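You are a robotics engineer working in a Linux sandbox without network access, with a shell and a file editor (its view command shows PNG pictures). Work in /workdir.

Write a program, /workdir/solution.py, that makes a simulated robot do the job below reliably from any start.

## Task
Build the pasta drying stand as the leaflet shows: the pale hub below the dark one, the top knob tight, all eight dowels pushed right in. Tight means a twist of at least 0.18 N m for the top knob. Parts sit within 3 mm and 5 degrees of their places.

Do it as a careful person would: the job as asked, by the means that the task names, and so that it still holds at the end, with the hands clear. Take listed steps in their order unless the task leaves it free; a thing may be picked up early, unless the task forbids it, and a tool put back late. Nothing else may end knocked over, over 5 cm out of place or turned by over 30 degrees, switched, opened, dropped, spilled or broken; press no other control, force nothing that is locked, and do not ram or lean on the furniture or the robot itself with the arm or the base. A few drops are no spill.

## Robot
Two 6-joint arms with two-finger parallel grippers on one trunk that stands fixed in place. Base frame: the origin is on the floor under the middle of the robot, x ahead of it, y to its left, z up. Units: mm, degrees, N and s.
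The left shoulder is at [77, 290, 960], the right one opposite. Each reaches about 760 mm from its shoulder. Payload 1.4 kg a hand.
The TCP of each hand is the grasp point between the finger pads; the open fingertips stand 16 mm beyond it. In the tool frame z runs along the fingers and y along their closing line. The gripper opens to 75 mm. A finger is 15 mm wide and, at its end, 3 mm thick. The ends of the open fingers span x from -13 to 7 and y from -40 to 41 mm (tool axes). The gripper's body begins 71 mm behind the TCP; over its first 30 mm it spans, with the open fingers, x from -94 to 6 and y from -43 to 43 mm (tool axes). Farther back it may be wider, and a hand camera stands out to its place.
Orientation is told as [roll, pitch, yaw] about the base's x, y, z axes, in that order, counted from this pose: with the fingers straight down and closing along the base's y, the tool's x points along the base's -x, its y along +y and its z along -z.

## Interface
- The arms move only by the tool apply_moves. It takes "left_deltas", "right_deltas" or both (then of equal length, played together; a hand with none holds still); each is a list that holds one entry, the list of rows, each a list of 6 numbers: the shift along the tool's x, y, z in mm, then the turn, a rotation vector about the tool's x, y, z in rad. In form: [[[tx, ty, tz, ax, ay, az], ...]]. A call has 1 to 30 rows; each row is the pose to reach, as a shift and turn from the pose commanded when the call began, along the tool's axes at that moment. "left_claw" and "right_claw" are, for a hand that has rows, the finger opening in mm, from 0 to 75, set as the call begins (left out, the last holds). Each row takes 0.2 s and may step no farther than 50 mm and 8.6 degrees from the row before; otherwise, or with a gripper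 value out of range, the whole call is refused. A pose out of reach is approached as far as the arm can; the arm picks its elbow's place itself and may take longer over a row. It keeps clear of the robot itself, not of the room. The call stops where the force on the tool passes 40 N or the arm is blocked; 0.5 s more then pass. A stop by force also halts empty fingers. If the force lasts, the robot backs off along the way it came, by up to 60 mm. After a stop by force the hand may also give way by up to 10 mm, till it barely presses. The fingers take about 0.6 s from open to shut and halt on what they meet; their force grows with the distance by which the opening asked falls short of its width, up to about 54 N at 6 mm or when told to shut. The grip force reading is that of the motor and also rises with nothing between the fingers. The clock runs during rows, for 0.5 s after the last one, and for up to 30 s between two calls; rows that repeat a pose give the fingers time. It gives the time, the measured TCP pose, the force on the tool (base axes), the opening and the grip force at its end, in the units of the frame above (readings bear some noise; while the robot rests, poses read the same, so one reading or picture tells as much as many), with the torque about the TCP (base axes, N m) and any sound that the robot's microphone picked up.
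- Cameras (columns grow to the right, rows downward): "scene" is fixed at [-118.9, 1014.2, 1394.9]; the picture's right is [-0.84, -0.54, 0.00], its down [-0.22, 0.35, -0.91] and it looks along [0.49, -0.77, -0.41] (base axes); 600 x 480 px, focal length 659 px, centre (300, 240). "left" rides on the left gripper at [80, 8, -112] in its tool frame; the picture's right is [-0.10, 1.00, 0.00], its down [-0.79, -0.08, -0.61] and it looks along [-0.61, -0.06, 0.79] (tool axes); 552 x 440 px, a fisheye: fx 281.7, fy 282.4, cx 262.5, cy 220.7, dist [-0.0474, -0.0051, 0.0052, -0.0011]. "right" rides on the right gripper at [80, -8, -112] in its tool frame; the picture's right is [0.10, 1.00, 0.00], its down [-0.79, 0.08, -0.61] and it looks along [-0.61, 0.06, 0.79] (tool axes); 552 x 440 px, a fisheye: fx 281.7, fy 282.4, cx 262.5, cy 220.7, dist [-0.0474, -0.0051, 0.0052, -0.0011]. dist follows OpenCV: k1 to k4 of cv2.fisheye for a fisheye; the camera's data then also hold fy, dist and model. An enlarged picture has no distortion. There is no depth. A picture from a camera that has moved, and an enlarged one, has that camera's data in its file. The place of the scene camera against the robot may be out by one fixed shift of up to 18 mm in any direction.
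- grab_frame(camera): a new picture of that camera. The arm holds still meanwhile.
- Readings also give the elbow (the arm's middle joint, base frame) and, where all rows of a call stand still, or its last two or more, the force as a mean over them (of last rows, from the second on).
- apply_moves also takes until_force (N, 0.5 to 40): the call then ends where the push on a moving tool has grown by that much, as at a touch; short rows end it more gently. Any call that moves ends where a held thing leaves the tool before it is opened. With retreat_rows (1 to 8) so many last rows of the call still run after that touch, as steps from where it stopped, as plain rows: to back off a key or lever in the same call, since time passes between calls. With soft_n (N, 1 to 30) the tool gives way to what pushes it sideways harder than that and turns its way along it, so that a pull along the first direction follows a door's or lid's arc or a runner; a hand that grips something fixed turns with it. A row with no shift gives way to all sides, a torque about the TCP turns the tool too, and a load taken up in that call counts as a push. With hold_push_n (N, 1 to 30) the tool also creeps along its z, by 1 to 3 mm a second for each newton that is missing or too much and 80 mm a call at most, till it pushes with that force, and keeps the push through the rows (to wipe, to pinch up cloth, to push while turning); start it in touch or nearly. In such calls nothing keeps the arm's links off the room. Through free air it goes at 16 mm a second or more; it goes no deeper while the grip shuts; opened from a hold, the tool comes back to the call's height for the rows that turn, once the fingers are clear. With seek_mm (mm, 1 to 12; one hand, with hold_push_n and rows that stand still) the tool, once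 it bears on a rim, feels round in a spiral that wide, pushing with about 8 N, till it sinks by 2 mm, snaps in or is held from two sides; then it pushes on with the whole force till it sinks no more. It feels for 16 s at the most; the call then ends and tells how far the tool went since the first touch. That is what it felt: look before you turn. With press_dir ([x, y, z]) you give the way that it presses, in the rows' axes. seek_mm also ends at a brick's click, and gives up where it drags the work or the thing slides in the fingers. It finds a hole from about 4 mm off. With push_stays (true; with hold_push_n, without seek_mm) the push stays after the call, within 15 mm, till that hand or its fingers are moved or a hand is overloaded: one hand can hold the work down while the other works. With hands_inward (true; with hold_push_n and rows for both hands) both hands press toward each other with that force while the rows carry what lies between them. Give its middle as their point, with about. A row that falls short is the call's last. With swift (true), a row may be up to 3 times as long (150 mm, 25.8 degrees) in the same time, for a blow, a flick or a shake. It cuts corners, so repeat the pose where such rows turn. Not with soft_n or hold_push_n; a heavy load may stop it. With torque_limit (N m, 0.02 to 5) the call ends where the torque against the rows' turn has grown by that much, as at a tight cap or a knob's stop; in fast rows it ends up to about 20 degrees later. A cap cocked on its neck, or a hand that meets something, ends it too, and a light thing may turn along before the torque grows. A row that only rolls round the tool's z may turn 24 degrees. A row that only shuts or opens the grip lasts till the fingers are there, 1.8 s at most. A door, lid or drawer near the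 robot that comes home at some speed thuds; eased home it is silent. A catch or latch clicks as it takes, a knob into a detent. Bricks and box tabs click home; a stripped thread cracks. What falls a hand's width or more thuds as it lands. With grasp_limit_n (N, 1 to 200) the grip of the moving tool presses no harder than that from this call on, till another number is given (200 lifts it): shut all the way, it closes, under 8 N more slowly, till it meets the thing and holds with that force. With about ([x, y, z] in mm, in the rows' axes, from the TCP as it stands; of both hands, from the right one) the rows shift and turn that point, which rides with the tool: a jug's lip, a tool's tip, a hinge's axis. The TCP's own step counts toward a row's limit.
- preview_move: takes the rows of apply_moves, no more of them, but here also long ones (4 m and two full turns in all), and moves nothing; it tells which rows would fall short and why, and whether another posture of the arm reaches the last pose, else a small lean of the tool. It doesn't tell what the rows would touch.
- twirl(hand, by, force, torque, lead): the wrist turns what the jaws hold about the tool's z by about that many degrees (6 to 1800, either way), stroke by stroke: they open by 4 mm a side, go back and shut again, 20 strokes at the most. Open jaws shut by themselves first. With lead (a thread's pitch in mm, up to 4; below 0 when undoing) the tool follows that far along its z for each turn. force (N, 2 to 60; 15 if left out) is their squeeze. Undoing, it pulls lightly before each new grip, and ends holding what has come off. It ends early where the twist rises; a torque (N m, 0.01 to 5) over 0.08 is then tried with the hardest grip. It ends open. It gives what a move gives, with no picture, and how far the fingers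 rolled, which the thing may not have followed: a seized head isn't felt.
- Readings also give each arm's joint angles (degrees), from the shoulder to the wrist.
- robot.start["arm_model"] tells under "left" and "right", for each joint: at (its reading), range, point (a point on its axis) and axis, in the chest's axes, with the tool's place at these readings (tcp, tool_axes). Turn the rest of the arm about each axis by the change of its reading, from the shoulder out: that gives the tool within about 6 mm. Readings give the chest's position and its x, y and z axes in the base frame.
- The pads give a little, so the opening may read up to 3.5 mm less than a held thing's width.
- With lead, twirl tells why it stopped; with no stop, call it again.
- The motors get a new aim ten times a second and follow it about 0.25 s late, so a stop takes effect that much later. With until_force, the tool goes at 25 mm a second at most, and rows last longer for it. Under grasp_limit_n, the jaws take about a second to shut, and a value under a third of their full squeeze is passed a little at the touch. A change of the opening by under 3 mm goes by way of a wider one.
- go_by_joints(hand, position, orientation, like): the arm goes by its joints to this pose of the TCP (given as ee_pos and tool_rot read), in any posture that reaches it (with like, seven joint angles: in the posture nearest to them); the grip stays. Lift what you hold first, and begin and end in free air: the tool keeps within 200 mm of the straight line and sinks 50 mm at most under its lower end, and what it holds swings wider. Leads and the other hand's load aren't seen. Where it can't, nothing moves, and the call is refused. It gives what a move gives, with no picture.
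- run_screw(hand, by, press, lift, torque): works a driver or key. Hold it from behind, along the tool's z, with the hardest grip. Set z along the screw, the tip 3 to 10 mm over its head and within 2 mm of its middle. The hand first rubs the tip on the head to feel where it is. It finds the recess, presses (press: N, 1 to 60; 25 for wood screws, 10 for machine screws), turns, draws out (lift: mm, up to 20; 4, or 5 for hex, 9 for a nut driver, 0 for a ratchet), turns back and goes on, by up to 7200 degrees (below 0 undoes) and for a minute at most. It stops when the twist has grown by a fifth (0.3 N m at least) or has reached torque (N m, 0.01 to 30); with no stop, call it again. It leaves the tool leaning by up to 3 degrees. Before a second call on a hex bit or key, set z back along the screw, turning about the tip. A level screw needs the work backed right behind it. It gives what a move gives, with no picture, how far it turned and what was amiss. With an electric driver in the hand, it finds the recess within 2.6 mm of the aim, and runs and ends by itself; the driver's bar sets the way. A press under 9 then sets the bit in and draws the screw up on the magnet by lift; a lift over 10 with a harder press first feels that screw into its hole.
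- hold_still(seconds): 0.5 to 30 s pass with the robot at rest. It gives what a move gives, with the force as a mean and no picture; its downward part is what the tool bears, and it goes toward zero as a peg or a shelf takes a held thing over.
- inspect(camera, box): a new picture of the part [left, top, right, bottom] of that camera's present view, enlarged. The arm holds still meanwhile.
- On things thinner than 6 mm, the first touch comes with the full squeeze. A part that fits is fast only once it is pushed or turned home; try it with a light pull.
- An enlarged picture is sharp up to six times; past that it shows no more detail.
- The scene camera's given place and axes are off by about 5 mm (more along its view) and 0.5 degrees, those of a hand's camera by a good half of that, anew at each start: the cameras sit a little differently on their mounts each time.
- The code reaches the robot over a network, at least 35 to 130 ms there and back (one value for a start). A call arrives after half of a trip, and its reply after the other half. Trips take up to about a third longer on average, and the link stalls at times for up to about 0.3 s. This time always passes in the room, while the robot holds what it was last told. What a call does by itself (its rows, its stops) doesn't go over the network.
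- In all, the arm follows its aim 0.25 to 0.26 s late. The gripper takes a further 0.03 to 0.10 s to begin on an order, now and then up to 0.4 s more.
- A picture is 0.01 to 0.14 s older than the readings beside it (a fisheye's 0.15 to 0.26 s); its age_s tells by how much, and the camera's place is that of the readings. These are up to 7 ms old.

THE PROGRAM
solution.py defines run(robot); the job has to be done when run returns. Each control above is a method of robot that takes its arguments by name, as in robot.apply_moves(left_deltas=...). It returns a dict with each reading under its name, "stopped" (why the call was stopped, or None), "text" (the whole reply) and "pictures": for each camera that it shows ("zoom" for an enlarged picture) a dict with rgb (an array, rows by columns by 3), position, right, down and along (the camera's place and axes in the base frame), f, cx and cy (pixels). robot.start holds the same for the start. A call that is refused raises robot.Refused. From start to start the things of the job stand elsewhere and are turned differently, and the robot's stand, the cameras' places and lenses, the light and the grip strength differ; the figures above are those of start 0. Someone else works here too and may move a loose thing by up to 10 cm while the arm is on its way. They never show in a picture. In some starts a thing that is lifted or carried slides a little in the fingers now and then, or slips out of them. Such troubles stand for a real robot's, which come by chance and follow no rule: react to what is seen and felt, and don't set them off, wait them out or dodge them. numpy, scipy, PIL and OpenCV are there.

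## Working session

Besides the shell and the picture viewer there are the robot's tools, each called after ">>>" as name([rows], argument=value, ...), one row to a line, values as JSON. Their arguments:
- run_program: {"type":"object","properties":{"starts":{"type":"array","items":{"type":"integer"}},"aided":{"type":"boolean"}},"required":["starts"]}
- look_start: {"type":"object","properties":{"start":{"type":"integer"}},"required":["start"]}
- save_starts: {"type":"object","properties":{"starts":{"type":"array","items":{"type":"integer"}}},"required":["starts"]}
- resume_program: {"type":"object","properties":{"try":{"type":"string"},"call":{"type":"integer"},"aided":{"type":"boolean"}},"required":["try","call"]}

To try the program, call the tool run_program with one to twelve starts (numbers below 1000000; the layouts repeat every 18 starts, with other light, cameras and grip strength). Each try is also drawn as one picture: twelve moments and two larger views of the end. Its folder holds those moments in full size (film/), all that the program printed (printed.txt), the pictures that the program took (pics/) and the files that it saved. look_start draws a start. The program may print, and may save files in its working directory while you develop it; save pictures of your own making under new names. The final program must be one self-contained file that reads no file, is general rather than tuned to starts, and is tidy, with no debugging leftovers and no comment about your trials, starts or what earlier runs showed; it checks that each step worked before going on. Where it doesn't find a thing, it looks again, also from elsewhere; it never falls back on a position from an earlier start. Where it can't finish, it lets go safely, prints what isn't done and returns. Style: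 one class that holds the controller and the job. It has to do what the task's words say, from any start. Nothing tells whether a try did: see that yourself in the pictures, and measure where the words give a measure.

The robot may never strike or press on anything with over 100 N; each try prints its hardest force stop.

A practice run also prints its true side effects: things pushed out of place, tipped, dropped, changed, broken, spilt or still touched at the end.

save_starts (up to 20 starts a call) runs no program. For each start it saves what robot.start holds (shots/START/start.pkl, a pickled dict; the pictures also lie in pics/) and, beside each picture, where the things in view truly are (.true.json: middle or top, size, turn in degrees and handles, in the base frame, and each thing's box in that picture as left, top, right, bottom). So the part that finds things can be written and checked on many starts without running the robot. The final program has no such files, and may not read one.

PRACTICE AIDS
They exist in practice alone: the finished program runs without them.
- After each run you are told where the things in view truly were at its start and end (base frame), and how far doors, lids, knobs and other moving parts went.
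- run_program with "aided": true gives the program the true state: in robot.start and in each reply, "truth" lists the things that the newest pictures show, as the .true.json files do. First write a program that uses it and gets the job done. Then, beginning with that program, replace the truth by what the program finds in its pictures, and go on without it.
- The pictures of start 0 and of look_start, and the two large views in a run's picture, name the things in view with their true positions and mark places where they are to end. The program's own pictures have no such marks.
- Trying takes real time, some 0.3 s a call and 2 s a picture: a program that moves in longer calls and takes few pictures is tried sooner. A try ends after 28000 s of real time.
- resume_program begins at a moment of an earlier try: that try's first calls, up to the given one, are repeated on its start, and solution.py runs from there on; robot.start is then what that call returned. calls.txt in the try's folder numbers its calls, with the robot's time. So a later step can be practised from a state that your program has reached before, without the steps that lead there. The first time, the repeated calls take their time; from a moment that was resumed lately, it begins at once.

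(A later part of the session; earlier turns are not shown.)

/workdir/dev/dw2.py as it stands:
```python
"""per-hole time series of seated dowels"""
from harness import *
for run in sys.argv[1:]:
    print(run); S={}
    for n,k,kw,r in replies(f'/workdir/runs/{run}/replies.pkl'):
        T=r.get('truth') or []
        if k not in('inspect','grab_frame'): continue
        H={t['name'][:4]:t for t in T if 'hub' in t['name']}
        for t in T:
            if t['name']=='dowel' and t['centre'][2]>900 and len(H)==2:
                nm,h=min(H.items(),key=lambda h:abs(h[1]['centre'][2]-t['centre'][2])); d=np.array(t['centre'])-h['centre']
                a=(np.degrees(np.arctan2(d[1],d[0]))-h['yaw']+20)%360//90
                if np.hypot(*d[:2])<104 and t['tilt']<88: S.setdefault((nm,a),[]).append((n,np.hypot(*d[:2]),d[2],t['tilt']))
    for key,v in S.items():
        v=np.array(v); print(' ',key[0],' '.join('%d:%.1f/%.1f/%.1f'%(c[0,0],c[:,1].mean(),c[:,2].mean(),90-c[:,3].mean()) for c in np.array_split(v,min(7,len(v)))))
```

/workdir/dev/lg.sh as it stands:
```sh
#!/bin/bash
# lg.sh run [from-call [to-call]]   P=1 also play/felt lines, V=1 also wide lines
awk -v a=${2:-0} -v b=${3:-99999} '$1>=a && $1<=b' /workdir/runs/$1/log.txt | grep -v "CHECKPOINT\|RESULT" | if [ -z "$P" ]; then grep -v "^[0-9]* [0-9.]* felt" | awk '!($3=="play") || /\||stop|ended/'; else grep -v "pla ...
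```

>>> run_program(starts=[13,16,17,3], aided=true)

```text
start 13: the program ran to its end; ended at 2048 s after 1499 calls; force stops 1, the hardest at 40 N; side effects: none; picture: runs/037_start13/film.png
truly, at the start (base frame, mm): drilled foot bar middle [515.0, 151.0, 755.0], turned 32.0 degrees; cross bar middle [325.0, 94.0, 755.0], turned 80.0 degrees; post middle [417.0, -107.0, 753.0], turned -91.0 degrees; lifting rod middle [583.0, -283.0, 818.0], turned 150.0 degrees; pale hub middle [312.0, -201.0, 754.0], turned 141.0 degrees; dowel middle [381.0, 413.0, 757.0], turned -169.0 degrees; dowel middle [422.0, 421.0, 757.0], turned -169.0 degrees; dowel middle [463.0, 429.0, 757.0], turned -169.0 degrees; dowel middle [505.0, 437.0, 757.0], turned -169.0 degrees; dark hub middle [451.0, -207.0, 754.0], turned 34.0 degrees; dowel middle [546.0, 446.0, 757.0], turned -169.0 degrees; dowel middle [587.0, 454.0, 757.0], turned -169.0 degrees; dowel middle [628.0, 462.0, 757.0], turned -169.0 degrees; dowel middle [669.0, 470.0, 757.0], turned -169.0 degrees; spacer middle [511.0, -21.0, 760.0], turned -110.0 degrees; cover disc middle [590.0, -31.0, 745.0], turned 155.0 degrees
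truly, at the end (base frame, mm): drilled foot bar middle [462.0, -78.0, 755.0], turned 72.0 degrees; cross bar middle [462.0, -78.0, 755.0], turned -18.0 degrees; post middle [462.0, -78.0, 894.0], turned -19.0 degrees; lifting rod middle [494.0, 22.0, 815.0], turned -166.0 degrees; pale hub middle [462.0, -78.0, 944.0], turned 71.0 degrees; dowel middle [422.0, 5.0, 940.0], turned 8.0 degrees; dowel middle [377.0, -118.0, 939.0], turned -58.0 degrees; dowel middle [501.0, -162.0, 939.0], turned 31.0 degrees; dowel middle [545.0, -37.0, 939.0], turned 122.0 degrees; dark hub middle [462.0, -78.0, 1012.0], turned 160.0 degrees; dowel middle [549.0, -109.0, 1007.0], turned 76.0 degrees; dowel middle [431.0, -165.0, 1007.0], turned 162.0 degrees; dowel middle [490.0, 10.0, 1007.0], turned -180.0 degrees; dowel middle [376.0, -46.0, 1008.0], turned -105.0 degrees; spacer middle [462.0, -78.0, 978.0], turned -109.0 degrees; cover disc middle [462.0, -78.0, 1031.0], turned 160.0 degrees
Trouble: the spacer lies otherwise than it did
Trouble: stopped in row 2 (right hand): the force on the tool passed its limit at 40 N (the readings are from after the stop); the commanded pose is now the measured one
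Trouble: the foot is not between the fingers
Trouble: the foot is not between the fingers
Trouble: the dowel does not go in
Trouble: out of reach
The stand is built.
calls 1499

start 16: the program ran to its end; ended at 1731 s after 1244 calls; force stops 0; side effects: none; picture: runs/037_start16/film.png
truly, at the start (base frame, mm): drilled foot bar middle [534.0, -100.0, 755.0], turned -8.0 degrees; cross bar middle [461.0, 114.0, 755.0], turned -3.0 degrees; post middle [462.0, -205.0, 753.0], turned -77.0 degrees; lifting rod middle [532.0, -461.0, 818.0], turned 169.0 degrees; pale hub middle [291.0, -400.0, 754.0], turned 77.0 degrees; dowel middle [354.0, 275.0, 757.0], turned -167.0 degrees; dowel middle [395.0, 285.0, 757.0], turned -167.0 degrees; dowel middle [436.0, 294.0, 757.0], turned -167.0 degrees; dowel middle [476.0, 304.0, 757.0], turned -167.0 degrees; dark hub middle [409.0, -301.0, 754.0], turned 99.0 degrees; dowel middle [517.0, 313.0, 757.0], turned -167.0 degrees; dowel middle [558.0, 323.0, 757.0], turned -167.0 degrees; dowel middle [599.0, 332.0, 757.0], turned -167.0 degrees; dowel middle [640.0, 342.0, 757.0], turned -167.0 degrees; spacer middle [476.0, -383.0, 760.0], turned 65.0 degrees; cover disc middle [295.0, -103.0, 745.0], turned -86.0 degrees
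truly, at the end (base frame, mm): drilled foot bar middle [376.0, -54.0, 755.0], turned -116.0 degrees; cross bar middle [376.0, -54.0, 755.0], turned 154.0 degrees; post middle [376.0, -54.0, 894.0], turned -117.0 degrees; lifting rod middle [330.0, -149.0, 815.0], turned 124.0 degrees; pale hub middle [376.0, -55.0, 944.0], turned -27.0 degrees; dowel middle [464.0, -25.0, 939.0], turned 115.0 degrees; dowel middle [348.0, 34.0, 939.0], turned -157.0 degrees; dowel middle [288.0, -85.0, 939.0], turned -52.0 degrees; dowel middle [404.0, -143.0, 939.0], turned 36.0 degrees; dark hub middle [375.0, -55.0, 1012.0], turned -28.0 degrees; dowel middle [457.0, -98.0, 1007.0], turned 64.0 degrees; dowel middle [332.0, -136.0, 1007.0], turned 146.0 degrees; dowel middle [417.0, 28.0, 1007.0], turned 156.0 degrees; dowel middle [293.0, -13.0, 1007.0], turned -116.0 degrees; spacer middle [375.0, -55.0, 978.0], turned -28.0 degrees; cover disc middle [375.0, -55.0, 1031.0], turned 152.0 degrees
Trouble: the knob does not go onto the stud
The stand is built.
calls 1244

start 17: the program ran to its end; ended at 1727 s after 1216 calls; force stops 0; side effects: none; picture: runs/037_start17/film.png
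truly, at the start (base frame, mm): drilled foot bar middle [351.0, 187.0, 755.0], turned -16.0 degrees; cross bar middle [579.0, 191.0, 755.0], turned -90.0 degrees; post middle [374.0, -61.0, 753.0], turned -88.0 degrees; lifting rod middle [437.0, -268.0, 818.0], turned -176.0 degrees; pale hub middle [325.0, -250.0, 754.0], turned -88.0 degrees; dowel middle [330.0, 520.0, 757.0], turned 170.0 degrees; dowel middle [371.0, 512.0, 757.0], turned 170.0 degrees; dowel middle [412.0, 504.0, 757.0], turned 170.0 degrees; dowel middle [454.0, 497.0, 757.0], turned 170.0 degrees; dark hub middle [394.0, -160.0, 754.0], turned -87.0 degrees; dowel middle [495.0, 489.0, 757.0], turned 170.0 degrees; dowel middle [536.0, 482.0, 757.0], turned 170.0 degrees; dowel middle [578.0, 474.0, 757.0], turned 170.0 degrees; dowel middle [619.0, 466.0, 757.0], turned 170.0 degrees; spacer middle [276.0, -156.0, 760.0], turned 130.0 degrees; cover disc middle [337.0, 15.0, 745.0], turned -121.0 degrees
truly, at the end (base frame, mm): drilled foot bar middle [362.0, 103.0, 755.0], turned 17.0 degrees; cross bar middle [362.0, 103.0, 755.0], turned -73.0 degrees; post middle [362.0, 103.0, 894.0], turned 106.0 degrees; lifting rod middle [463.0, 135.0, 815.0], turned 18.0 degrees; pale hub middle [363.0, 103.0, 944.0], turned 16.0 degrees; dowel middle [317.0, 22.0, 939.0], turned 131.0 degrees; dowel middle [443.0, 57.0, 939.0], turned -139.0 degrees; dowel middle [408.0, 184.0, 939.0], turned -48.0 degrees; dowel middle [282.0, 149.0, 939.0], turned 42.0 degrees; dark hub middle [363.0, 103.0, 1012.0], turned -75.0 degrees; dowel middle [273.0, 79.0, 1007.0], turned 87.0 degrees; dowel middle [387.0, 14.0, 1007.0], turned 177.0 degrees; dowel middle [452.0, 125.0, 1007.0], turned -94.0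 degrees; dowel middle [338.0, 192.0, 1008.0], turned 10.0 degrees; spacer middle [363.0, 103.0, 978.0], turned 15.0 degrees; cover disc middle [363.0, 103.0, 1031.0], turned 15.0 degrees
Trouble: stopped in row 11 (right hand): the held thing left the tool; the commanded pose is now the measured one
The stand is built.
calls 1216

start 3: the program ran to its end; ended at 2599 s after 1864 calls; force stops 1, the hardest at 40 N; side effects: none; picture: runs/037_start3/film.png
truly, at the start (base frame, mm): drilled foot bar middle [442.0, 62.0, 755.0], turned 168.0 degrees; cross bar middle [540.0, 191.0, 755.0], turned -178.0 degrees; post middle [527.0, -168.0, 753.0], turned -85.0 degrees; lifting rod middle [498.0, -385.0, 818.0], turned -143.0 degrees; pale hub middle [360.0, -260.0, 754.0], turned 176.0 degrees; dowel middle [416.0, 400.0, 757.0], turned 175.0 degrees; dowel middle [458.0, 396.0, 757.0], turned 175.0 degrees; dowel middle [499.0, 392.0, 757.0], turned 175.0 degrees; dowel middle [541.0, 388.0, 757.0], turned 175.0 degrees; dark hub middle [460.0, -286.0, 754.0], turned -110.0 degrees; dowel middle [583.0, 384.0, 757.0], turned 175.0 degrees; dowel middle [625.0, 380.0, 757.0], turned 175.0 degrees; dowel middle [667.0, 376.0, 757.0], turned 175.0 degrees; dowel middle [709.0, 372.0, 757.0], turned 175.0 degrees; spacer middle [538.0, -57.0, 760.0], turned 47.0 degrees; cover disc middle [552.0, -274.0, 745.0], turned -120.0 degrees
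truly, at the end (base frame, mm): drilled foot bar middle [422.0, -18.0, 755.0], turned 142.0 degrees; cross bar middle [422.0, -18.0, 755.0], turned 52.0 degrees; post middle [422.0, -18.0, 894.0], turned -128.0 degrees; lifting rod middle [340.0, 44.0, 815.0], turned -94.0 degrees; pale hub middle [422.0, -18.0, 944.0], turned 51.0 degrees; dowel middle [516.0, -10.0, 938.0], turned -107.0 degrees; dowel middle [414.0, 76.0, 938.0], turned -16.0 degrees; dowel middle [330.0, -30.0, 939.0], turned 79.0 degrees; dowel middle [433.0, -111.0, 939.0], turned 167.0 degrees; dark hub middle [422.0, -18.0, 1012.0], turned -40.0 degrees; dowel middle [364.0, -91.0, 1007.0], turned 139.0 degrees; dowel middle [494.0, -77.0, 1007.0], turned -148.0 degrees; dowel middle [447.0, -31.0, 775.0], turned -19.0 degrees; dowel middle [349.0, 39.0, 1007.0], turned -109.0 degrees; spacer middle [422.0, -18.0, 978.0], turned -39.0 degrees; cover disc middle [422.0, -18.0, 1031.0], turned -130.0 degrees
Trouble: stopped in row 4 (left hand): the force on the tool passed its limit at 40 N (the readings are from after the stop); the commanded pose is now the measured one
Trouble: the foot is not between the fingers
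Trouble: a dowel cannot be made out
Trouble: a dowel cannot be made out
Trouble: a dowel is not to be found
Trouble: a dowel is not to be found
Trouble: a dowel is not to be found
Trouble: a dowel is not to be found
Trouble: a dowel is not to be found
Trouble: a dowel is not to be found
Trouble: a dowel is not to be found
Trouble: a dowel is not to be found
Giving up: a dowel is not to be found.
Not done: the dark hub has only 3 dowels right in.
calls 1864
```

```bash
cd /workdir; for r in 13 16 17 3; do echo == $r; grep -E "DONE|TROUBLE|OUT" runs/037_start$r/log.txt | sed 's/  */ /g' | cut -c1-200; done
```

```text
== 13
61 54.7 DONE first_look cpu 20 01:14
147 161.4 DONE lay_foot cpu 35 01:16
207 236.3 DONE fit cross cpu 42 01:17
259 304.5 DONE fit post cpu 50 01:19
309 371.2 DONE fit rod cpu 59 01:21
366 446.3 DONE fit pale cpu 66 01:24
370 459.1 TROUBLE the spacer lies otherwise than it did < fit pick
382 475.4 TROUBLE stopped in row 2 (right hand): the force on the tool passed its limit at 40 N (the readings are from after the stop); the commanded pose is now the measured one < fit pick settle pla
447 545.6 DONE fit spacer cpu 76 01:26
506 619.9 DONE fit dark cpu 82 01:28
565 690.8 DONE fit disc cpu 88 01:30
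610 751.4 DONE fit knob cpu 96 01:32
619 767.5 TROUBLE the foot is not between the fingers < tighten hold_foot
638 793.5 TROUBLE the foot is not between the fingers < tighten hold_foot
750 1101.0 DONE tighten cpu 103 01:44
800 1159.1 DONE add_dowel pale cpu 111 01:46
861 1231.7 DONE add_dowel pale cpu 121 01:49
914 1308.5 DONE add_dowel pale cpu 129 01:51
967 1385.9 DONE add_dowel pale cpu 137 01:54
1056 1486.1 TROUBLE the dowel does not go in < add_dowel
1155 1585.5 DONE add_dowel dark cpu 163 02:02
1198 1636.5 DONE add_dowel dark cpu 171 02:05
1282 1747.8 DONE add_dowel dark cpu 187 02:10
1380 1870.9 DONE add_dowel dark cpu 209 02:15
1385 1883.6 DONE clear_hands cpu 209 02:15
1389 1887.6 OUT dark 0.96 [0.7 0.7 0.6 0.7 0.7 1.1] [ 430. -166. 1008.]
1389 1887.6 DONE inspect_dowel dowel cpu 210 02:15
1393 1892.2 OUT pale 1.61 [1. 0.3 0.6 0.2 1. 1.1] [ 499. -163. 940.]
1393 1892.2 DONE inspect_dowel dowel cpu 211 02:15
1397 1899.5 OUT pale 2.49 [0.2 0.9 0.4 1. 0.2 1.1] [ 376. -119. 939.]
1397 1899.5 DONE inspect_dowel dowel cpu 213 02:15
1401 1904.2 OUT dark 1.11 [0.9 0.3 0.6 0.2 0.9 1.1] [ 548. -110. 1008.]
1401 1904.2 DONE inspect_dowel dowel cpu 215 02:15
1405 1909.9 OUT dark 0.72 [0.2 0.9 0.7 0.9 0.1 1.1] [ 374. -46. 1008.]
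1405 1909.9 DONE inspect_dowel dowel cpu 216 02:15
1409 1915.4 OUT pale 1.08 [0.9 0.4 1.3 0.3 0.8 1.1] [543. -38. 940.]
1409 1915.4 DONE inspect_dowel dowel cpu 218 02:15
1414 1926.6 OUT pale 2.85 [0.6 0.8 0.5 0.8 0.6 1.1] [420. 6. 939.]
1414 1926.6 DONE inspect_dowel dowel cpu 219 02:16
1418 1932.9 OUT dark 1.28 [0.2 1. 0.6 1. 0.1 1.1] [ 490. 10. 1008.]
1418 1932.9 DONE inspect_dowel dowel cpu 221 02:16
1423 1942.1 TROUBLE out of reach < push_dowel dowel_mating face_hole reach_knob slide follow play
1460 1980.2 DONE push_dowel dowel cpu 229 02:17
1465 1992.4 DONE clear_hands cpu 229 02:18
1469 1996.3 OUT dark 1.01 [0.8 0.8 0.7 0.8 0.8 1.1] [ 430. -166. 1008.]
1469 1996.3 DONE inspect_dowel dowel cpu 231 02:18
1473 2001.2 OUT pale 2.03 [1.1 0.3 0.6 0.3 1.1 1.1] [ 500. -163. 939.]
1473 2001.2 DONE inspect_dowel dowel cpu 232 02:18
1477 2008.7 OUT pale 2.51 [0.2 0.9 0.3 1. 0.2 1.1] [ 376. -119. 939.]
1477 2008.7 DONE inspect_dowel dowel cpu 233 02:18
1481 2013.5 OUT dark 1.32 [0.9 0.3 0.7 0.2 0.9 1.1] [ 548. -109. 1007.]
1481 2013.5 DONE inspect_dowel dowel cpu 236 02:18
1485 2019.4 OUT dark 0.83 [0.2 0.9 0.7 0.9 0.1 1.1] [ 373. -46. 1008.]
1485 2019.4 DONE inspect_dowel dowel cpu 237 02:18
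1489 2024.9 OUT pale 0.89 [0.9 0.4 1.3 0.3 0.8 1.1] [543. -37. 940.]
1489 2024.9 DONE inspect_dowel dowel cpu 238 02:18
1494 2035.8 OUT pale 1.19 [0.6 0.8 0.5 0.8 0.6 1.1] [421. 5. 940.]
1494 2035.8 DONE inspect_dowel dowel cpu 240 02:19
1498 2042.2 OUT dark 1.54 [0.2 1. 0.6 1. 0.1 1.1] [ 490. 10. 1008.]
1498 2042.2 DONE inspect_dowel dowel cpu 242 02:19
1499 2047.6 DONE clear_hands cpu 242 02:19
== 16
61 53.8 DONE first_look cpu 18 01:14
90 91.8 DONE lay_foot cpu 27 01:15
162 182.7 DONE fit cross cpu 35 01:16
212 246.1 DONE fit post cpu 43 01:18
259 303.9 DONE fit rod cpu 49 01:19
325 382.4 DONE fit pale cpu 56 01:22
380 454.9 DONE fit spacer cpu 62 01:24
436 523.1 DONE fit dark cpu 67 01:26
494 598.0 DONE fit disc cpu 73 01:28
565 686.7 TROUBLE the knob does not go onto the stud < fit start_thread
625 753.6 DONE fit knob cpu 90 01:33
725 1069.1 DONE tighten cpu 94 01:44
773 1118.4 DONE add_dowel pale cpu 103 01:46
831 1191.7 DONE add_dowel pale cpu 112 01:49
893 1272.1 DONE add_dowel pale cpu 122 01:51
949 1347.4 DONE add_dowel pale cpu 135 01:54
1004 1410.9 DONE add_dowel dark cpu 147 01:56
1072 1487.2 DONE add_dowel dark cpu 159 01:59
1135 1571.7 DONE add_dowel dark cpu 170 02:02
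1204 1662.3 DONE add_dowel dark cpu 184 02:06
1210 1676.7 DONE clear_hands cpu 185 02:07
1214 1680.3 OUT pale 1.46 [0.6 0.8 0.5 0.8 0.6 1.1] [ 404. -142. 940.]
1214 1680.3 DONE inspect_dowel dowel cpu 187 02:07
1218 1686.4 OUT dark 1.54 [0.3 0.9 0.3 1. 0.2 1.1] [ 333. -136. 1007.]
1218 1686.4 DONE inspect_dowel dowel cpu 189 02:07
1222 1693.3 OUT dark 1.51 [1. 0.2 0.7 0.2 1. 1.1] [ 458. -98. 1007.]
1222 1693.3 DONE inspect_dowel dowel cpu 191 02:07
1226 1698.8 OUT pale 1.75 [0.7 0.7 0.6 0.7 0.7 1.1] [288. -85. 939.]
1226 1698.8 DONE inspect_dowel dowel cpu 192 02:07
1230 1705.4 OUT pale 1.06 [0.9 0.3 0.8 0.3 0.9 1.1] [464. -26. 940.]
1230 1705.4 DONE inspect_dowel dowel cpu 194 02:07
1234 1712.5 OUT dark 1.67 [0.5 0.8 0.7 0.8 0.5 1.1] [ 293. -12. 1008.]
1234 1712.5 DONE inspect_dowel dowel cpu 195 02:07
1239 1721.5 OUT dark 1.01 [0.4 0.9 0.6 0.9 0.4 1.1] [ 417. 28. 1007.]
1239 1721.5 DONE inspect_dowel dowel cpu 197 02:08
1243 1726.3 OUT pale 2.32 [0.5 0.9 0.7 0.9 0.5 1.1] [349. 35. 939.]
1243 1726.3 DONE inspect_dowel dowel cpu 198 02:08
1244 1731.1 DONE clear_hands cpu 198 02:08
== 17
61 51.3 DONE first_look cpu 18 01:14
90 88.6 DONE lay_foot cpu 25 01:14
150 162.0 DONE fit cross cpu 32 01:16
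202 222.4 DONE fit post cpu 41 01:18
250 286.5 DONE fit rod cpu 53 01:19
306 353.4 DONE fit pale cpu 59 01:22
365 428.3 DONE fit spacer cpu 65 01:24
379 450.1 TROUBLE stopped in row 11 (right hand): the held thing left the tool; the commanded pose is now the measured one < fit present travel travel try_travel play
451 544.8 DONE fit dark cpu 75 01:27
511 618.0 DONE fit disc cpu 82 01:29
566 681.0 DONE fit knob cpu 88 01:30
667 999.4 DONE tighten cpu 92 01:41
724 1062.4 DONE add_dowel pale cpu 102 01:44
770 1121.6 DONE add_dowel pale cpu 110 01:47
839 1215.8 DONE add_dowel pale cpu 121 01:50
907 1308.2 DONE add_dowel pale cpu 130 01:52
966 1377.6 DONE add_dowel dark cpu 142 01:55
1062 1496.2 DONE add_dowel dark cpu 155 01:59
1120 1574.1 DONE add_dowel dark cpu 164 02:02
1177 1653.1 DONE add_dowel dark cpu 178 02:06
1183 1669.6 DONE clear_hands cpu 178 02:06
1187 1675.4 OUT dark 1.66 [0.4 1. 0.8 1. 0.4 1.1] [ 388. 16. 1008.]
1187 1675.4 DONE inspect_dowel dowel cpu 180 02:06
1191 1681.7 OUT pale 2.14 [0.6 0.8 0.7 0.8 0.6 1.1] [317. 24. 940.]
1191 1681.7 DONE inspect_dowel dowel cpu 182 02:06
1195 1690.2 OUT pale 1.26 [0.7 0.7 1.3 0.6 0.6 1.1] [443. 58. 939.]
1195 1690.2 DONE inspect_dowel dowel cpu 184 02:06
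1199 1696.1 OUT dark 2.0 [0.6 0.8 0.6 0.8 0.6 1.1] [ 274. 80. 1008.]
1199 1696.1 DONE inspect_dowel dowel cpu 186 02:07
1203 1702.7 OUT dark 0.76 [0.7 0.7 0.7 0.7 0.7 1.1] [ 453. 125. 1007.]
1203 1702.7 DONE inspect_dowel dowel cpu 188 02:07
1207 1707.9 OUT pale 1.9 [0.7 0.7 0.2 0.7 0.7 1.1] [283. 150. 940.]
1207 1707.9 DONE inspect_dowel dowel cpu 190 02:07
1211 1715.8 OUT pale 2.01 [0.6 0.8 0.6 0.8 0.6 1.1] [409. 184. 939.]
1211 1715.8 DONE inspect_dowel dowel cpu 192 02:07
1215 1721.5 OUT dark 1.09 [0.8 0.6 0.7 0.6 0.8 1.1] [ 339. 193. 1008.]
1215 1721.5 DONE inspect_dowel dowel cpu 193 02:07
1216 1726.5 DONE clear_hands cpu 193 02:07
== 3
71 70.9 DONE first_look cpu 21 01:14
102 128.9 DONE lay_foot cpu 50 01:15
165 203.0 DONE fit cross cpu 55 01:17
217 271.7 DONE fit post cpu 61 01:18
265 343.9 DONE fit rod cpu 72 01:20
321 414.1 DONE fit pale cpu 77 01:23
380 490.7 DONE fit spacer cpu 83 01:25
439 566.2 DONE fit dark cpu 88 01:27
497 639.0 DONE fit disc cpu 93 01:29
541 695.7 DONE fit knob cpu 99 01:30
547 707.5 TROUBLE stopped in row 4 (left hand): the force on the tool passed its limit at 40 N (the readings are from after the stop); the commanded pose is now the measured one < tighten hold_foot sl
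568 735.0 TROUBLE the foot is not between the fingers < tighten hold_foot
680 1061.7 DONE tighten cpu 106 01:42
769 1165.9 DONE add_dowel pale cpu 123 01:47
852 1268.9 DONE add_dowel pale cpu 140 01:51
948 1390.5 DONE add_dowel pale cpu 158 01:55
1018 1483.2 DONE add_dowel pale cpu 173 01:58
1072 1547.0 DONE add_dowel dark cpu 181 02:01
1125 1618.2 DONE add_dowel dark cpu 194 02:04
1189 1709.5 DONE add_dowel dark cpu 208 02:07
1259 1807.4 DONE add_dowel dark cpu 222 02:11
1265 1821.5 DONE clear_hands cpu 222 02:11
1269 1825.5 OUT dark 1.34 [0.3 0.9 0.5 0.9 0.3 1.1] [ 401. -108. 1008.]
1269 1825.5 DONE inspect_dowel dowel cpu 225 02:11
1273 1831.3 OUT pale 1.67 [0.6 0.8 0.6 0.8 0.6 1.1] [471. -89. 939.]
1273 1831.3 DONE inspect_dowel dowel cpu 227 02:11
1277 1839.9 OUT pale 2.35 [0.6 0.7 0.3 0.7 0.7 1.1] [342. -77. 939.]
1277 1839.9 DONE inspect_dowel dowel cpu 230 02:12
1281 1846.2 OUT dark 2.87 [1. 0.2 0.6 0.1 1. 1.1] [ 508. -29. 1006.]
1281 1846.2 DONE inspect_dowel dowel cpu 233 02:12
1285 1853.1 OUT dark 1.14 [0.3 0.9 0.7 0.9 0.3 1.1] [ 321. -8. 1008.]
1285 1853.1 DONE inspect_dowel dowel cpu 235 02:12
1290 1863.5 OUT pale 1.81 [0.7 0.7 0.8 0.7 0.7 1.1] [486. 39. 939.]
1290 1863.5 DONE inspect_dowel dowel cpu 237 02:12
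1294 1870.8 OUT pale 2.14 [0.8 0.5 0.4 0.5 0.8 1.1] [355. 56. 939.]
1294 1870.8 DONE inspect_dowel dowel cpu 240 02:12
1298 1877.0 OUT dark 0.95 [0.2 1.1 0.9 1. 0.1 1.1] [ 422. 75. 1003.]
1298 1877.0 DONE inspect_dowel dowel cpu 242 02:13
1338 1946.9 DONE push_dowel dowel cpu 255 02:15
1343 1960.6 DONE clear_hands cpu 255 02:15
1347 1964.4 OUT pale 2.39 [0.5 0.9 0.5 0.9 0.5 1.1] [ 453. -104. 939.]
1347 1964.4 DONE inspect_dowel dowel cpu 258 02:15
1353 1970.3 TROUBLE a dowel cannot be made out < inspect_dowel
1360 1983.4 TROUBLE a dowel cannot be made out < inspect_dowel
1367 1996.5 DONE inspect_dowel dowel cpu 272 02:16
1371 2007.0 OUT dark 0.71 [0.8 0.5 0.6 0.5 0.8 1.1] [ 505. -52. 1007.]
1371 2007.0 DONE inspect_dowel dowel cpu 274 02:16
1375 2012.5 OUT pale 2.2 [0.6 0.7 0.6 0.7 0.6 1.1] [333. -51. 939.]
1375 2012.5 DONE inspect_dowel dowel cpu 277 02:16
1380 2025.0 OUT dark 0.93 [0.9 0.2 0.4 0.1 1. 1.1] [ 335. 19. 1008.]
1380 2025.0 DONE inspect_dowel dowel cpu 279 02:17
1384 2029.9 OUT pale 2.61 [0.5 0.8 0.6 0.8 0.5 1.1] [505. 20. 939.]
1384 2029.9 DONE inspect_dowel dowel cpu 281 02:17
1388 2036.2 OUT dark 1.55 [0.9 0.2 0.6 0.1 1. 1.1] [ 458. 67. 1007.]
1388 2036.2 DONE inspect_dowel dowel cpu 283 02:17
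1392 2043.2 OUT pale 1.8 [0.6 0.8 0.6 0.8 0.6 1.1] [384. 69. 939.]
1392 2043.2 DONE inspect_dowel dowel cpu 285 02:17
1434 2119.1 DONE push_dowel dowel cpu 297 02:19
1476 2172.7 TROUBLE a dowel is not to be found < add_dowel take_dowel
1530 2231.1 TROUBLE a dowel is not to be found < add_dowel take_dowel
1585 2290.9 TROUBLE a dowel is not to be found < add_dowel take_dowel
1638 2347.4 TROUBLE a dowel is not to be found < add_dowel take_dowel
1694 2407.5 TROUBLE a dowel is not to be found < add_dowel take_dowel
1749 2468.2 TROUBLE a dowel is not to be found < add_dowel take_dowel
1805 2529.8 TROUBLE a dowel is not to be found < add_dowel take_dowel
1859 2588.6 TROUBLE a dowel is not to be found < add_dowel take_dowel
1864 2599.1 DONE clear_hands cpu 422 02:38
```

View /workdir/runs/037_start3/film.png

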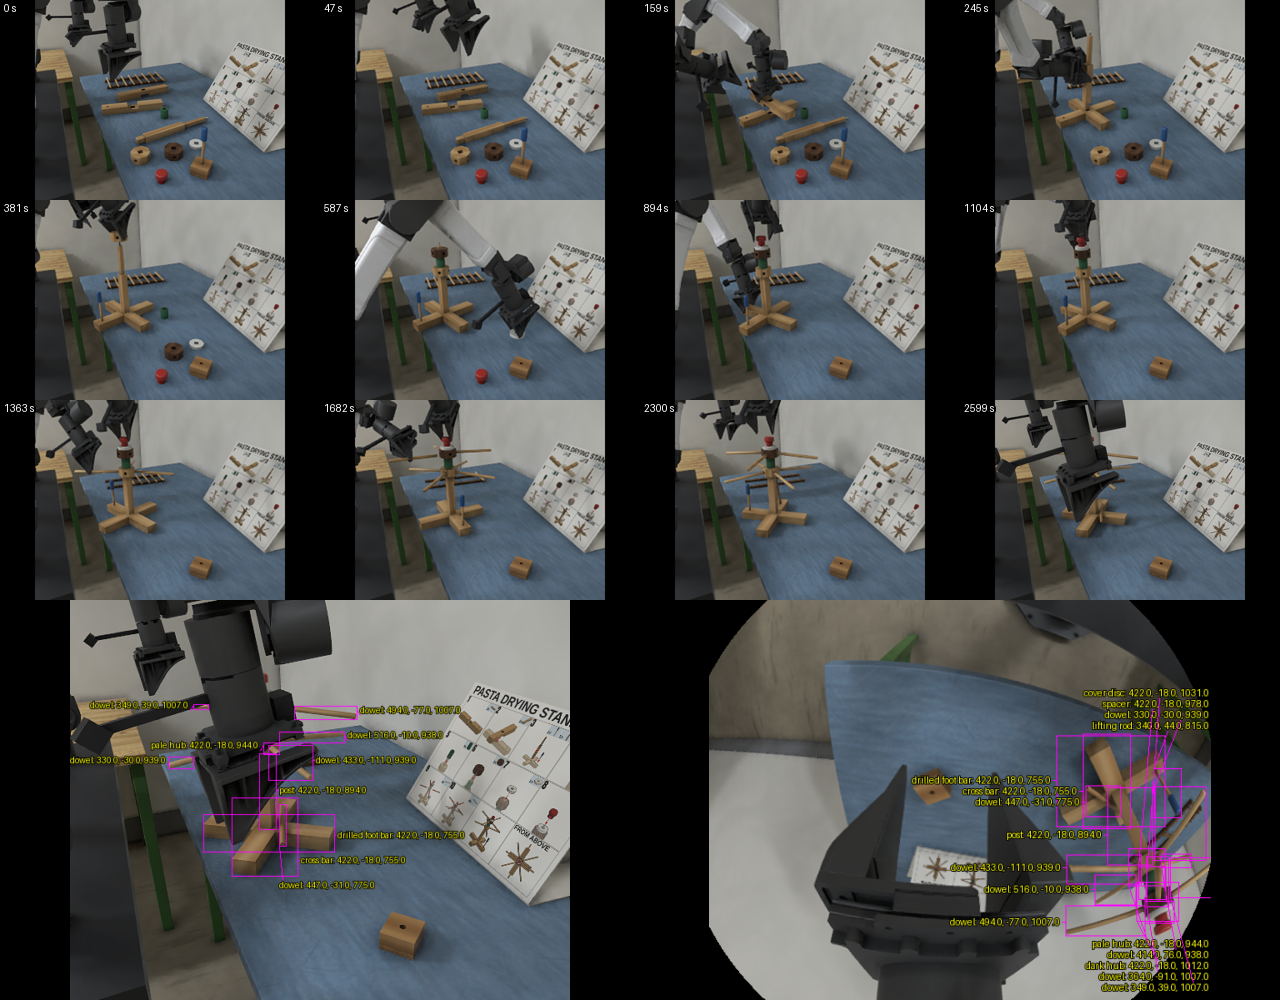

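```bash
cd /workdir; PYTHONPATH=dev python3 dev/dw2.py 037_start3 037_start13 037_start16 037_start17; P=1 W=200 bash dev/lg.sh 037_start3 1296 1345
```

```text
1298 look l:dow93 l:dar95 l:spa98 l:foo92 l:kno99 l:pal97 l:dow100 l:dow85 l:dow98 l:dis96 l:pos89 l:cro100 l:dow99 l:dow73 l:dow99
1298 OUT dark 0.9 [0.2 1.1 0.9 1. 0.1 1.1] [422. 75. 1003.]
1298 DONE inspect_dowel dowel cpu 242 02:13
1298 face [inf inf inf inf inf inf inf inf 3.6 2.6 2.6 2.6 2.6 2.5 2.4 2.6 3.0 3.0 2.7 2.7 3.0 3.8 inf inf]
1299 play l 12 F [2. -0. 2.] w 75.2 at [276.6 375.1 989.8] | stops so far: 1, the hardest at 40 N
1300 play r 15 {'right_claw': 56.0} F [-7. -3. -5.] w 55.9 at [424.1 -45.3 1104.2] | stops so far: 1, the hardest at 40 N
1303 look r:kno98 r:spa69 r:pal98 r:dar94 r:dow99 r:dow100 r:dis100 r:dow100 r:dow97 r:dow100
1303 stand [412.2 -15.6 175.3] knob [-0.0 0.1 265.5]
1304 play r 5 F [1. 0. -0.] w 55.9 at [411.2 -21. 1064.9] | stops so far: 1, the hardest at 40 N
1305 play r 1 {'grasp_limit_n': 50.0, 'right_claw': 0.0} F [1. 1. -0.] w 32.3 at [411.3 -20.8 1065.] | stops so far: 1, the hardest at 40 N
1306 play r 25 {'torque_limit': 0.4} F [-0. -2. 0.] w 32.3 at [411.6 -14.4 1065.] | stops so far: 1, the hardest at 40 N
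1306 stroke 99 False [0.0, -0.0, 0.1]
1307 play r 14 {'right_claw': 52.0} F [0. 0. 1.] w 52.2 at [409.2 -16.7 1064.3] | stops so far: 1, the hardest at 40 N
1310 look r:kno73 r:spa92 r:pal97 r:dar80 r:dow100 r:dis98 r:dow100 r:dow100 r:dow92 r:dow100 MISSED rod
1310 stand [416.1 -16.3 76.6] knob [-0.0 0.1 265.6]
1310 face [inf inf 2.5 2.2 2.2 2.1 2.1 2.0 2.0 2.4 2.4 2.3 2.2 2.6 3.1 inf inf inf inf inf inf inf inf inf]
1311 play r 12 {'right_claw': 52.0} F [-2. -2. -2.] w 52.2 at [417.4 -20. 1064.1] | stops so far: 1, the hardest at 40 N
1312 play r 1 {'grasp_limit_n': 50.0, 'right_claw': 0.0} F [3. -0. 4.] w 32.0 at [417.5 -20.1 1065.2] | stops so far: 1, the hardest at 40 N
1313 play r 25 {'torque_limit': 0.4} F [2. 1. 1.] w 32.0 at [415.1 -15.5 1065.6] | stops so far: 1, the hardest at 40 N
1313 stroke 99 False [-0.0, -0.0, 0.1]
1314 play r 14 {'right_claw': 52.0} F [-2. -2. -1.] w 52.2 at [413.7 -18.2 1064.4] | stops so far: 1, the hardest at 40 N
1317 look r:kno72 r:spa91 r:pal83 r:dar86 r:dow84 r:dis99 r:dow95 r:dow100 r:dow100 r:dow100 r:dow100
1317 stand [417.7 -16.9 -21.4] knob [-0.0 0.1 265.6]
1317 face [1.3 1.8 1.9 2.2 2.0 2.0 2.1 2.5 3.7 inf inf inf inf inf inf inf inf inf inf 3.6 2.9 2.8 2.7 2.8]
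1318 play r 4 {'right_claw': 52.0} F [-0. 1. 0.] w 52.2 at [415.9 -19.9 1063.1] | stops so far: 1, the hardest at 40 N
1319 play r 1 {'grasp_limit_n': 40, 'right_claw': 0.0} F [-1. 1. -1.] w 32.2 at [416.1 -20. 1063.] | stops so far: 1, the hardest at 40 N
1320 play l 12 {'left_claw': 30.0} F [1. 2. -1.] w 30.2 at [302.3 70.4 1029.9] | stops so far: 1, the hardest at 40 N
1324 look l:dow99 l:dar96 l:spa96 l:kno83 l:pal96 l:dow99 l:dow94 l:dis83 r:dow99 r:dar86 r:spa92 r:foo89 r:kno76 r:pal94 r:dow97 r:dow90 r:dis97 r:pos92 r:cro95 r:dow84 r:dow90 r:dow100 r:dow94 MISSE
1324 SEEN [-0.5 0.4 -13.8 -0.0 4.3 0.0] foot [418.2 -16.8]
1325 play l 5 F [0. -0. -1.] w 30.2 at [309. 36.2 1009.2] | stops so far: 1, the hardest at 40 N
1326 play l 1 {'left_claw': 0.0} F [0. 1. 1.] w 8.7 at [310.1 35.8 1009.2] | stops so far: 1, the hardest at 40 N
1327 play l 9 F [-3. 1. -2.] w 8.7 at [314.5 36. 1016.] | stops so far: 1, the hardest at 40 N
1327 felt [-0.1 -2.5 -17.8 -0.5 0.4 -0.1]
1331 look l:dow100 l:spa93 l:pal100 l:dow93 l:dis83 r:dow99 r:dar96 r:spa90 r:kno88 r:pal92 r:dow70 r:dis98 r:cro100 r:dow70 r:dow100 r:dow50
1331 SEEN [-0.3 -0.3 -17.4 -0.3 0.4 0.1] foot [417.4 -16.4]
1332 play l 2 {'left_claw': 26.7} F [-2. 0. -1.] w 26.4 at [313.3 35. 1016.4] | stops so far: 1, the hardest at 40 N
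1333 play r 2 F [2. 2. 2.] w 32.2 at [416.9 -20. 1064.2] | stops so far: 1, the hardest at 40 N
1334 play l 4 F [-0. -1. 0.] w 26.4 at [304.3 67.3 1039.2] | stops so far: 1, the hardest at 40 N
1338 look l:dow97 l:dar91 l:spa100 l:kno85 l:pal96 l:dow98 l:dow100 l:dow100 l:dis96 l:pos100 l:cro100 l:dow93 r:dow99 r:dar85 r:spa95 r:foo88 r:kno71 r:pal94 r:dow56 r:dow90 r:dow87 r:dis98 r:pos77 r
1338 SEEN [-0.5 -0.3 -16.6 -0.6 3.4 0.0] foot [418.1 -16.3]
1338 SITS [0.2 -0.3 -0.2 -0.6 -0.2 0.0]
1338 DONE push_dowel dowel cpu 255 02:15
1339 play r 2 F [-2. -1. -2.] w 32.2 at [416.1 -19.4 1062.8] | stops so far: 1, the hardest at 40 N
1340 play r 2 {'right_claw': 50.2} F [-2. 0. -1.] w 50.1 at [416.2 -19.4 1062.9] | stops so far: 1, the hardest at 40 N
1341 play r 5 F [0. -1. 1.] w 50.1 at [400.1 -35.8 1114.1] | stops so far: 1, the hardest at 40 N
1342 play l 12 F [-0. -2. -1.] w 26.4 at [272.2 372.2 989.] | stops so far: 1, the hardest at 40 N
1343 play r 13 F [3. 0. 2.] w 50.1 at [275.5 -378.1 992.] | stops so far: 1, the hardest at 40 N
1343 DONE clear_hands cpu 255 02:15
1344 play r 10 {'right_claw': 75.0} F [0. 0. 0.] w 75.2 at [420. -157. 1049.4] | stops so far: 1, the hardest at 40 NTraceback (most recent call last):
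  File "/workdir/dev/dw2.py", line 2, in <module>
    from harness import *
  File "/workdir/dev/harness.py", line 4, in <module>
    from util import *
  File "/workdir/dev/util.py", line 3, in <module>
    from c_vision import *
  File "/workdir/src/c_vision.py", line 1, in <module>
    from b_shapes import *
  File "/workdir/src/b_shapes.py", line 1, in <module>
    from a_space import *
  File "/workdir/src/a_space.py", line 8, in <module>
    import cv2
ModuleNotFoundError: No module named 'cv2'
```

```bash
cd /workdir; cat dev/harness.py; cat dev/tr.py; cat dev/dw.py; cat dev/rp.py; cat dev/oracle.py; cat dev/orc.sh
```

```text
import sys,os,re,pickle,time,traceback
os.environ['OMP_NUM_THREADS']=os.environ['OPENBLAS_NUM_THREADS']='1'
sys.path[:0]=['/workdir/src','/workdir/dev']
from util import *
RECORD=True
def replies(path):
    f=open(path,'rb'); L=[]
    while True:
        try: L.append(pickle.load(f))
        except EOFError: return L
class Counting:
    """counts calls, like calls.txt"""
    def __init__(s,robot,n=0): s.__dict__.update(r=robot,n=n,start=robot.start,Refused=robot.Refused,last=None)
    def __getattr__(s,k):
        f=getattr(s.r,k)
        def g(*a,**kw):
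            s.n+=1; s.last=f(*a,**kw)
            if RECORD: pickle.dump((s.n,k,kw,s.last),open('replies.pkl','ab'))
            return s.last
        return g
def start_no(): return int(re.search(r'start(\d+)',os.getcwd()).group(1))
class Logged:
    def note(s,kind,*w):
        if kind=='play':
            arm,n,o=w; r=s.reply; o={k:v for k,v in o.items() if 'deltas' not in k}
            w=(arm.name[0],n,o or '','F',np.round(r[arm.name+'_wrist_force'],0),'w',arm.width,'at',arm.world[:3,3].round(1),(r['stopped'] or '').replace('; the commanded pose is now the measured one','')[8:])
            extra=[l for l in r['text'].replace(r['stopped'] or '@','').split('\n') if not re.match(r'\s*(t:|left_|right_|chest|truth|(left|right) joints allow)',l) and l.strip()]
            if extra: w+=('|',' '.join(extra)[:400])
        if kind=='identify': s.snap([w[-1]],'id'); w=w[:-1]
        with open('log.txt','a') as f: print(s.robot.n,'%.1f'%s.reply['t'],kind,*w,file=f)
    def __getstate__(s): return {k:v for k,v in vars(s).items() if k!='robot'}
    def checkpoint(s,name,**more):
        s.sightings=[]
        pickle.dump((s,s.robot.n,more),open(f'ck_{name}.pkl','wb')); s.note('CHECKPOINT',name)
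    def snap(s,views,tag=''):
        if views:
            ims=[draw(v,s.sightings) for v in views]
            cv2.imwrite('z%03d%s.jpg'%(s.robot.n,tag),np.hstack([cv2.resize(i,(i.shape[1]*560//i.shape[0],560)) for i in ims]))
def resume(robot,path):
    J,n,more=pickle.load(open(os.path.join('/workdir/runs',path),'rb')); J.robot=Counting(robot,n)
    for a in J.arms: vars(a).setdefault('dead_ends',0)
    vars(J).setdefault('moved',False)
    for t in J.things: vars(t).setdefault('out',0.0)
    if getattr(J,'mating',None): vars(J.mating).setdefault('rest',J.mating.seat)
    return J,more
class Stop(Exception): pass
class Replay:
    """feeds recorded replies back, whatever is asked; raises Stop after call `last`"""
    Refused=type('Refused',(Exception,),{})
    def __init__(s,run,last=10**9,skip=0):
        global RECORD; RECORD=False
        s.L=[x for x in replies(f'/workdir/runs/{run}/replies.pkl') if skip<x[0]<=last]; s.start=None
        d='/tmp/start'+run.split('start')[1]; os.makedirs(d,exist_ok=True); os.chdir(d); os.system('rm -f *')
        if os.path.exists(f'/workdir/runs/{run}/start.pkl'): s.start=pickle.load(open(f'/workdir/runs/{run}/start.pkl','rb'))
    def __getattr__(s,k):
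        def g(**kw):
            if not s.L: raise Stop
            n,kk,_,r=s.L.pop(0); assert kk==k,(n,kk,k); return r
        return g
class Hybrid:
    """replays recorded calls skip+1..last of a run, then goes on with the robot"""
    def __init__(s,robot,run,skip,last):
        s.__dict__.update(r=robot,start=robot.start,Refused=robot.Refused,L=[x for x in replies(f'/workdir/runs/{run}/replies.pkl') if skip<x[0]<=last])
    def __getattr__(s,k):
        def g(**kw):
            if not s.L: return getattr(s.r,k)(**kw)
            n,kk,old,r=s.L.pop(0); assert kk==k,(n,kk,k)
            for key in old:
                if 'deltas' in key: assert np.abs(np.array(old[key])[0,-1]-np.array(kw[key])[0,-1]).max()<0.05,(n,'differs')
            return r
        return g
"""tr.py RUN name from to : truth of a thing when it changes"""
from harness import *
run,name=sys.argv[1:3]; a,b=(int(x) for x in (sys.argv[3:5] or (0,9999))); last=None
for n,k,kw,r in replies(f'/workdir/runs/{run}/replies.pkl'):
    if a<=n<=b:
        T=[(t['centre'],t['yaw'],t.get('tilt')) for t in r.get('truth') or [] if name in t['name']]
        if T and T!=last: print(n,k[:5],*T); last=T
"""dw.py RUN from to: true radius/height of dowels against the hubs"""
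from harness import *
run=sys.argv[1]; a,b=map(int,sys.argv[2:4]); last=None; hub={}
for n,k,kw,r in replies(f'/workdir/runs/{run}/replies.pkl'):
    T=r.get('truth') or []
    for t in T:
        if 'hub' in t['name']: hub[t['name']]=np.array(t['centre'])
    if a<=n<=b and k in('inspect','grab_frame'):
        o=[]
        for t in T:
            if t['name']=='dowel' and t['centre'][2]>900:
                h=min(hub.values(),key=lambda h:abs(h[2]-t['centre'][2])); d=np.array(t['centre'])-h
                o.append('r%.1f z%.1f a%.0f %s'%(np.hypot(*d[:2]),d[2],np.degrees(np.arctan2(d[1],d[0])),t.get('tilt','')))
        if o and o!=last: print(n,' | '.join(o)); last=o
"""replay(run, checkpoint, last call, step...) -> the job as it stood at that call"""
from lab import *
import h_job
def replay(run,ck,last,step):
    n=pickle.load(open(f'/workdir/runs/{run}/ck_{ck}.pkl','rb'))[1]
    s,_=resume(Replay(run,last,n),f'{run}/ck_{ck}.pkl'); s.pulls=()
    try: step(s)
    except Stop: pass
    return s
def marks(s,views,bodies):
    saved=s.belief.save(); pairs=[(v,b) for v in views for b in bodies if (v.edges(b,s.blockers(),100)[4]==0).sum()>8]
    s.belief.align(pairs,s.blockers()); s.sightings=s.belief.fit(pairs,s.blockers(),(5,3.5,2.2,1.4,1))
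    for g in s.sightings: print(g.view.camera.parent.name,g.body.name,g.count,'share %.2f mark %.2f'%(g.share(),g.mark()))
    s.snap(views,'m'); s.belief.load(saved)
"""offline flow test: no physics, vision believed. usage: oracle.py RUN (uses RUN/ck_01.pkl)"""
from blind import *
import lab
from lab import *
class Oracle(Lab):
    def checkpoint(s,name,**k): s.sightings=[]; pickle.dump((s,s.robot.n,{}),open(f'ck_{name}.pkl','wb'))
    def snap(s,*a): pass
    def first_look(s): pass
    def wide_view(s,arm): s.steady(); s.robot.hold_still(seconds=0); return View(s.start_pic,arm.camera)
    def close_view(s,arm,points,margin=12):
        s.steady(); seen=carry(inv(arm.camera.world),points); px=arm.lens.project(seen)
        if not (arm.lens.contains(px)&(seen[:,2]>10)).any(): s.note('OUT OF SIGHT',arm.name); return None
        return s.wide_view(arm)
    def track(s,views,bodies):
        s.belief.cov=s.belief.cov*0+np.eye(len(s.belief.cov))*1e-7
        class G:
            kind=np.zeros(1)
            def __init__(g,b): g.body=b
        s.sightings=[G(b) for b in bodies]; return set(bodies),set()
    def discover(s,*a): pass
    def survey(s,*a,**k): pass
    def grip(s,arm,width,force=200):
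        Lab.grip(s,arm,width,force)
        if width==0:
            t=min(s.things,key=lambda t:t.shape.distance(carry(inv(t.world),arm.world[:3,3]))+99*(t.name=='block'))
            s.robot.r.r[arm.name+'_gripper_width']=arm.width=WIDTHS[t.name]; s.read(s.robot.r.reply())
    def aims(s,arm,q,force=np.zeros(3),at=np.zeros(3)):
        held,arm.held=arm.held,None; r=Lab.aims(s,arm,q,force*0,at); arm.held=held; return r
    def push(s,m,start,*stages,shake=.9):
        r=Lab.push(s,m,start,*stages,shake=shake); return r
    def drag(s,m,level,*a):
        Lab.drag(s,m,level,*a); s.slide(m.arm,m.tools(placed(height=level-(15 if m.thing.name=='cross' else 6))))
    def land(s,m,search):
        Lab.land(s,m,search); s.slide(m.arm,m.tools(placed(height=-6))); return m.state()
import e_move; e_move.FRICTION=e_move.FRICTION*1e-3
def make(path):
    k=int(path.split('start')[1].split('/')[0]); d=f'/tmp/oracle/start{k}' if 'tmp' not in path else '/tmp/start%d'%k; os.makedirs(d,exist_ok=True); os.chdir(d); os.system('rm -f *')
    R=Blind(k%18); s,_=resume(R,path); s.__class__=Oracle; s.start_pic=R.start['pictures']['left']
    for a in s.arms: R.T[a.name]=forward(a.name,a.command); R.r[a.name+'_gripper_width']=a.width
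    def hook(R,o):
        if 'torque_limit' in o and not s.tight and (inv(s.one('disc').world)@s.one('knob').world)[2,3]<5.2: return 'torque'
    R.hook=hook
    return s
if __name__=='__main__':
  import builtins; say=print; h_job=sys.modules['h_job']; h_job.print=lambda *a:0
  for path in sys.argv[1:]:
    s=make(path+'/ck_01.pkl'); t=time.process_time()
    try: s.build(); s.clear_hands(); res='ok'
    except GiveUp as e: res='GIVE UP %s'%e
    say('==',path,res,'calls',s.robot.n,'t %.0f'%s.reply['t'],'cpu %.0f'%(time.process_time()-t),flush=True)
    os.system(r"grep 'plan \|aside\|SIGHT' log.txt | cut -d' ' -f3- | sed 's/\(\.[0-9]\)[0-9]*/\1/; s/plan //' | tr '\n' '|' | cut -c1-600; grep 'TROUBLE\|WHY' log.txt | sed 's/  */ /g; s/\([0-9]\)\. /\1 /g' | cut -d' ' -f1,3- | head -${N:-6}")
#!/bin/bash
cd /workdir; printf '%s\n' "$@" | xargs -P2 -I{} sh -c 'timeout 1500 python3 dev/oracle.py {} > /tmp/o_{}.txt 2>&1'; for r in "$@"; do cat /tmp/o_$r.txt; done
```

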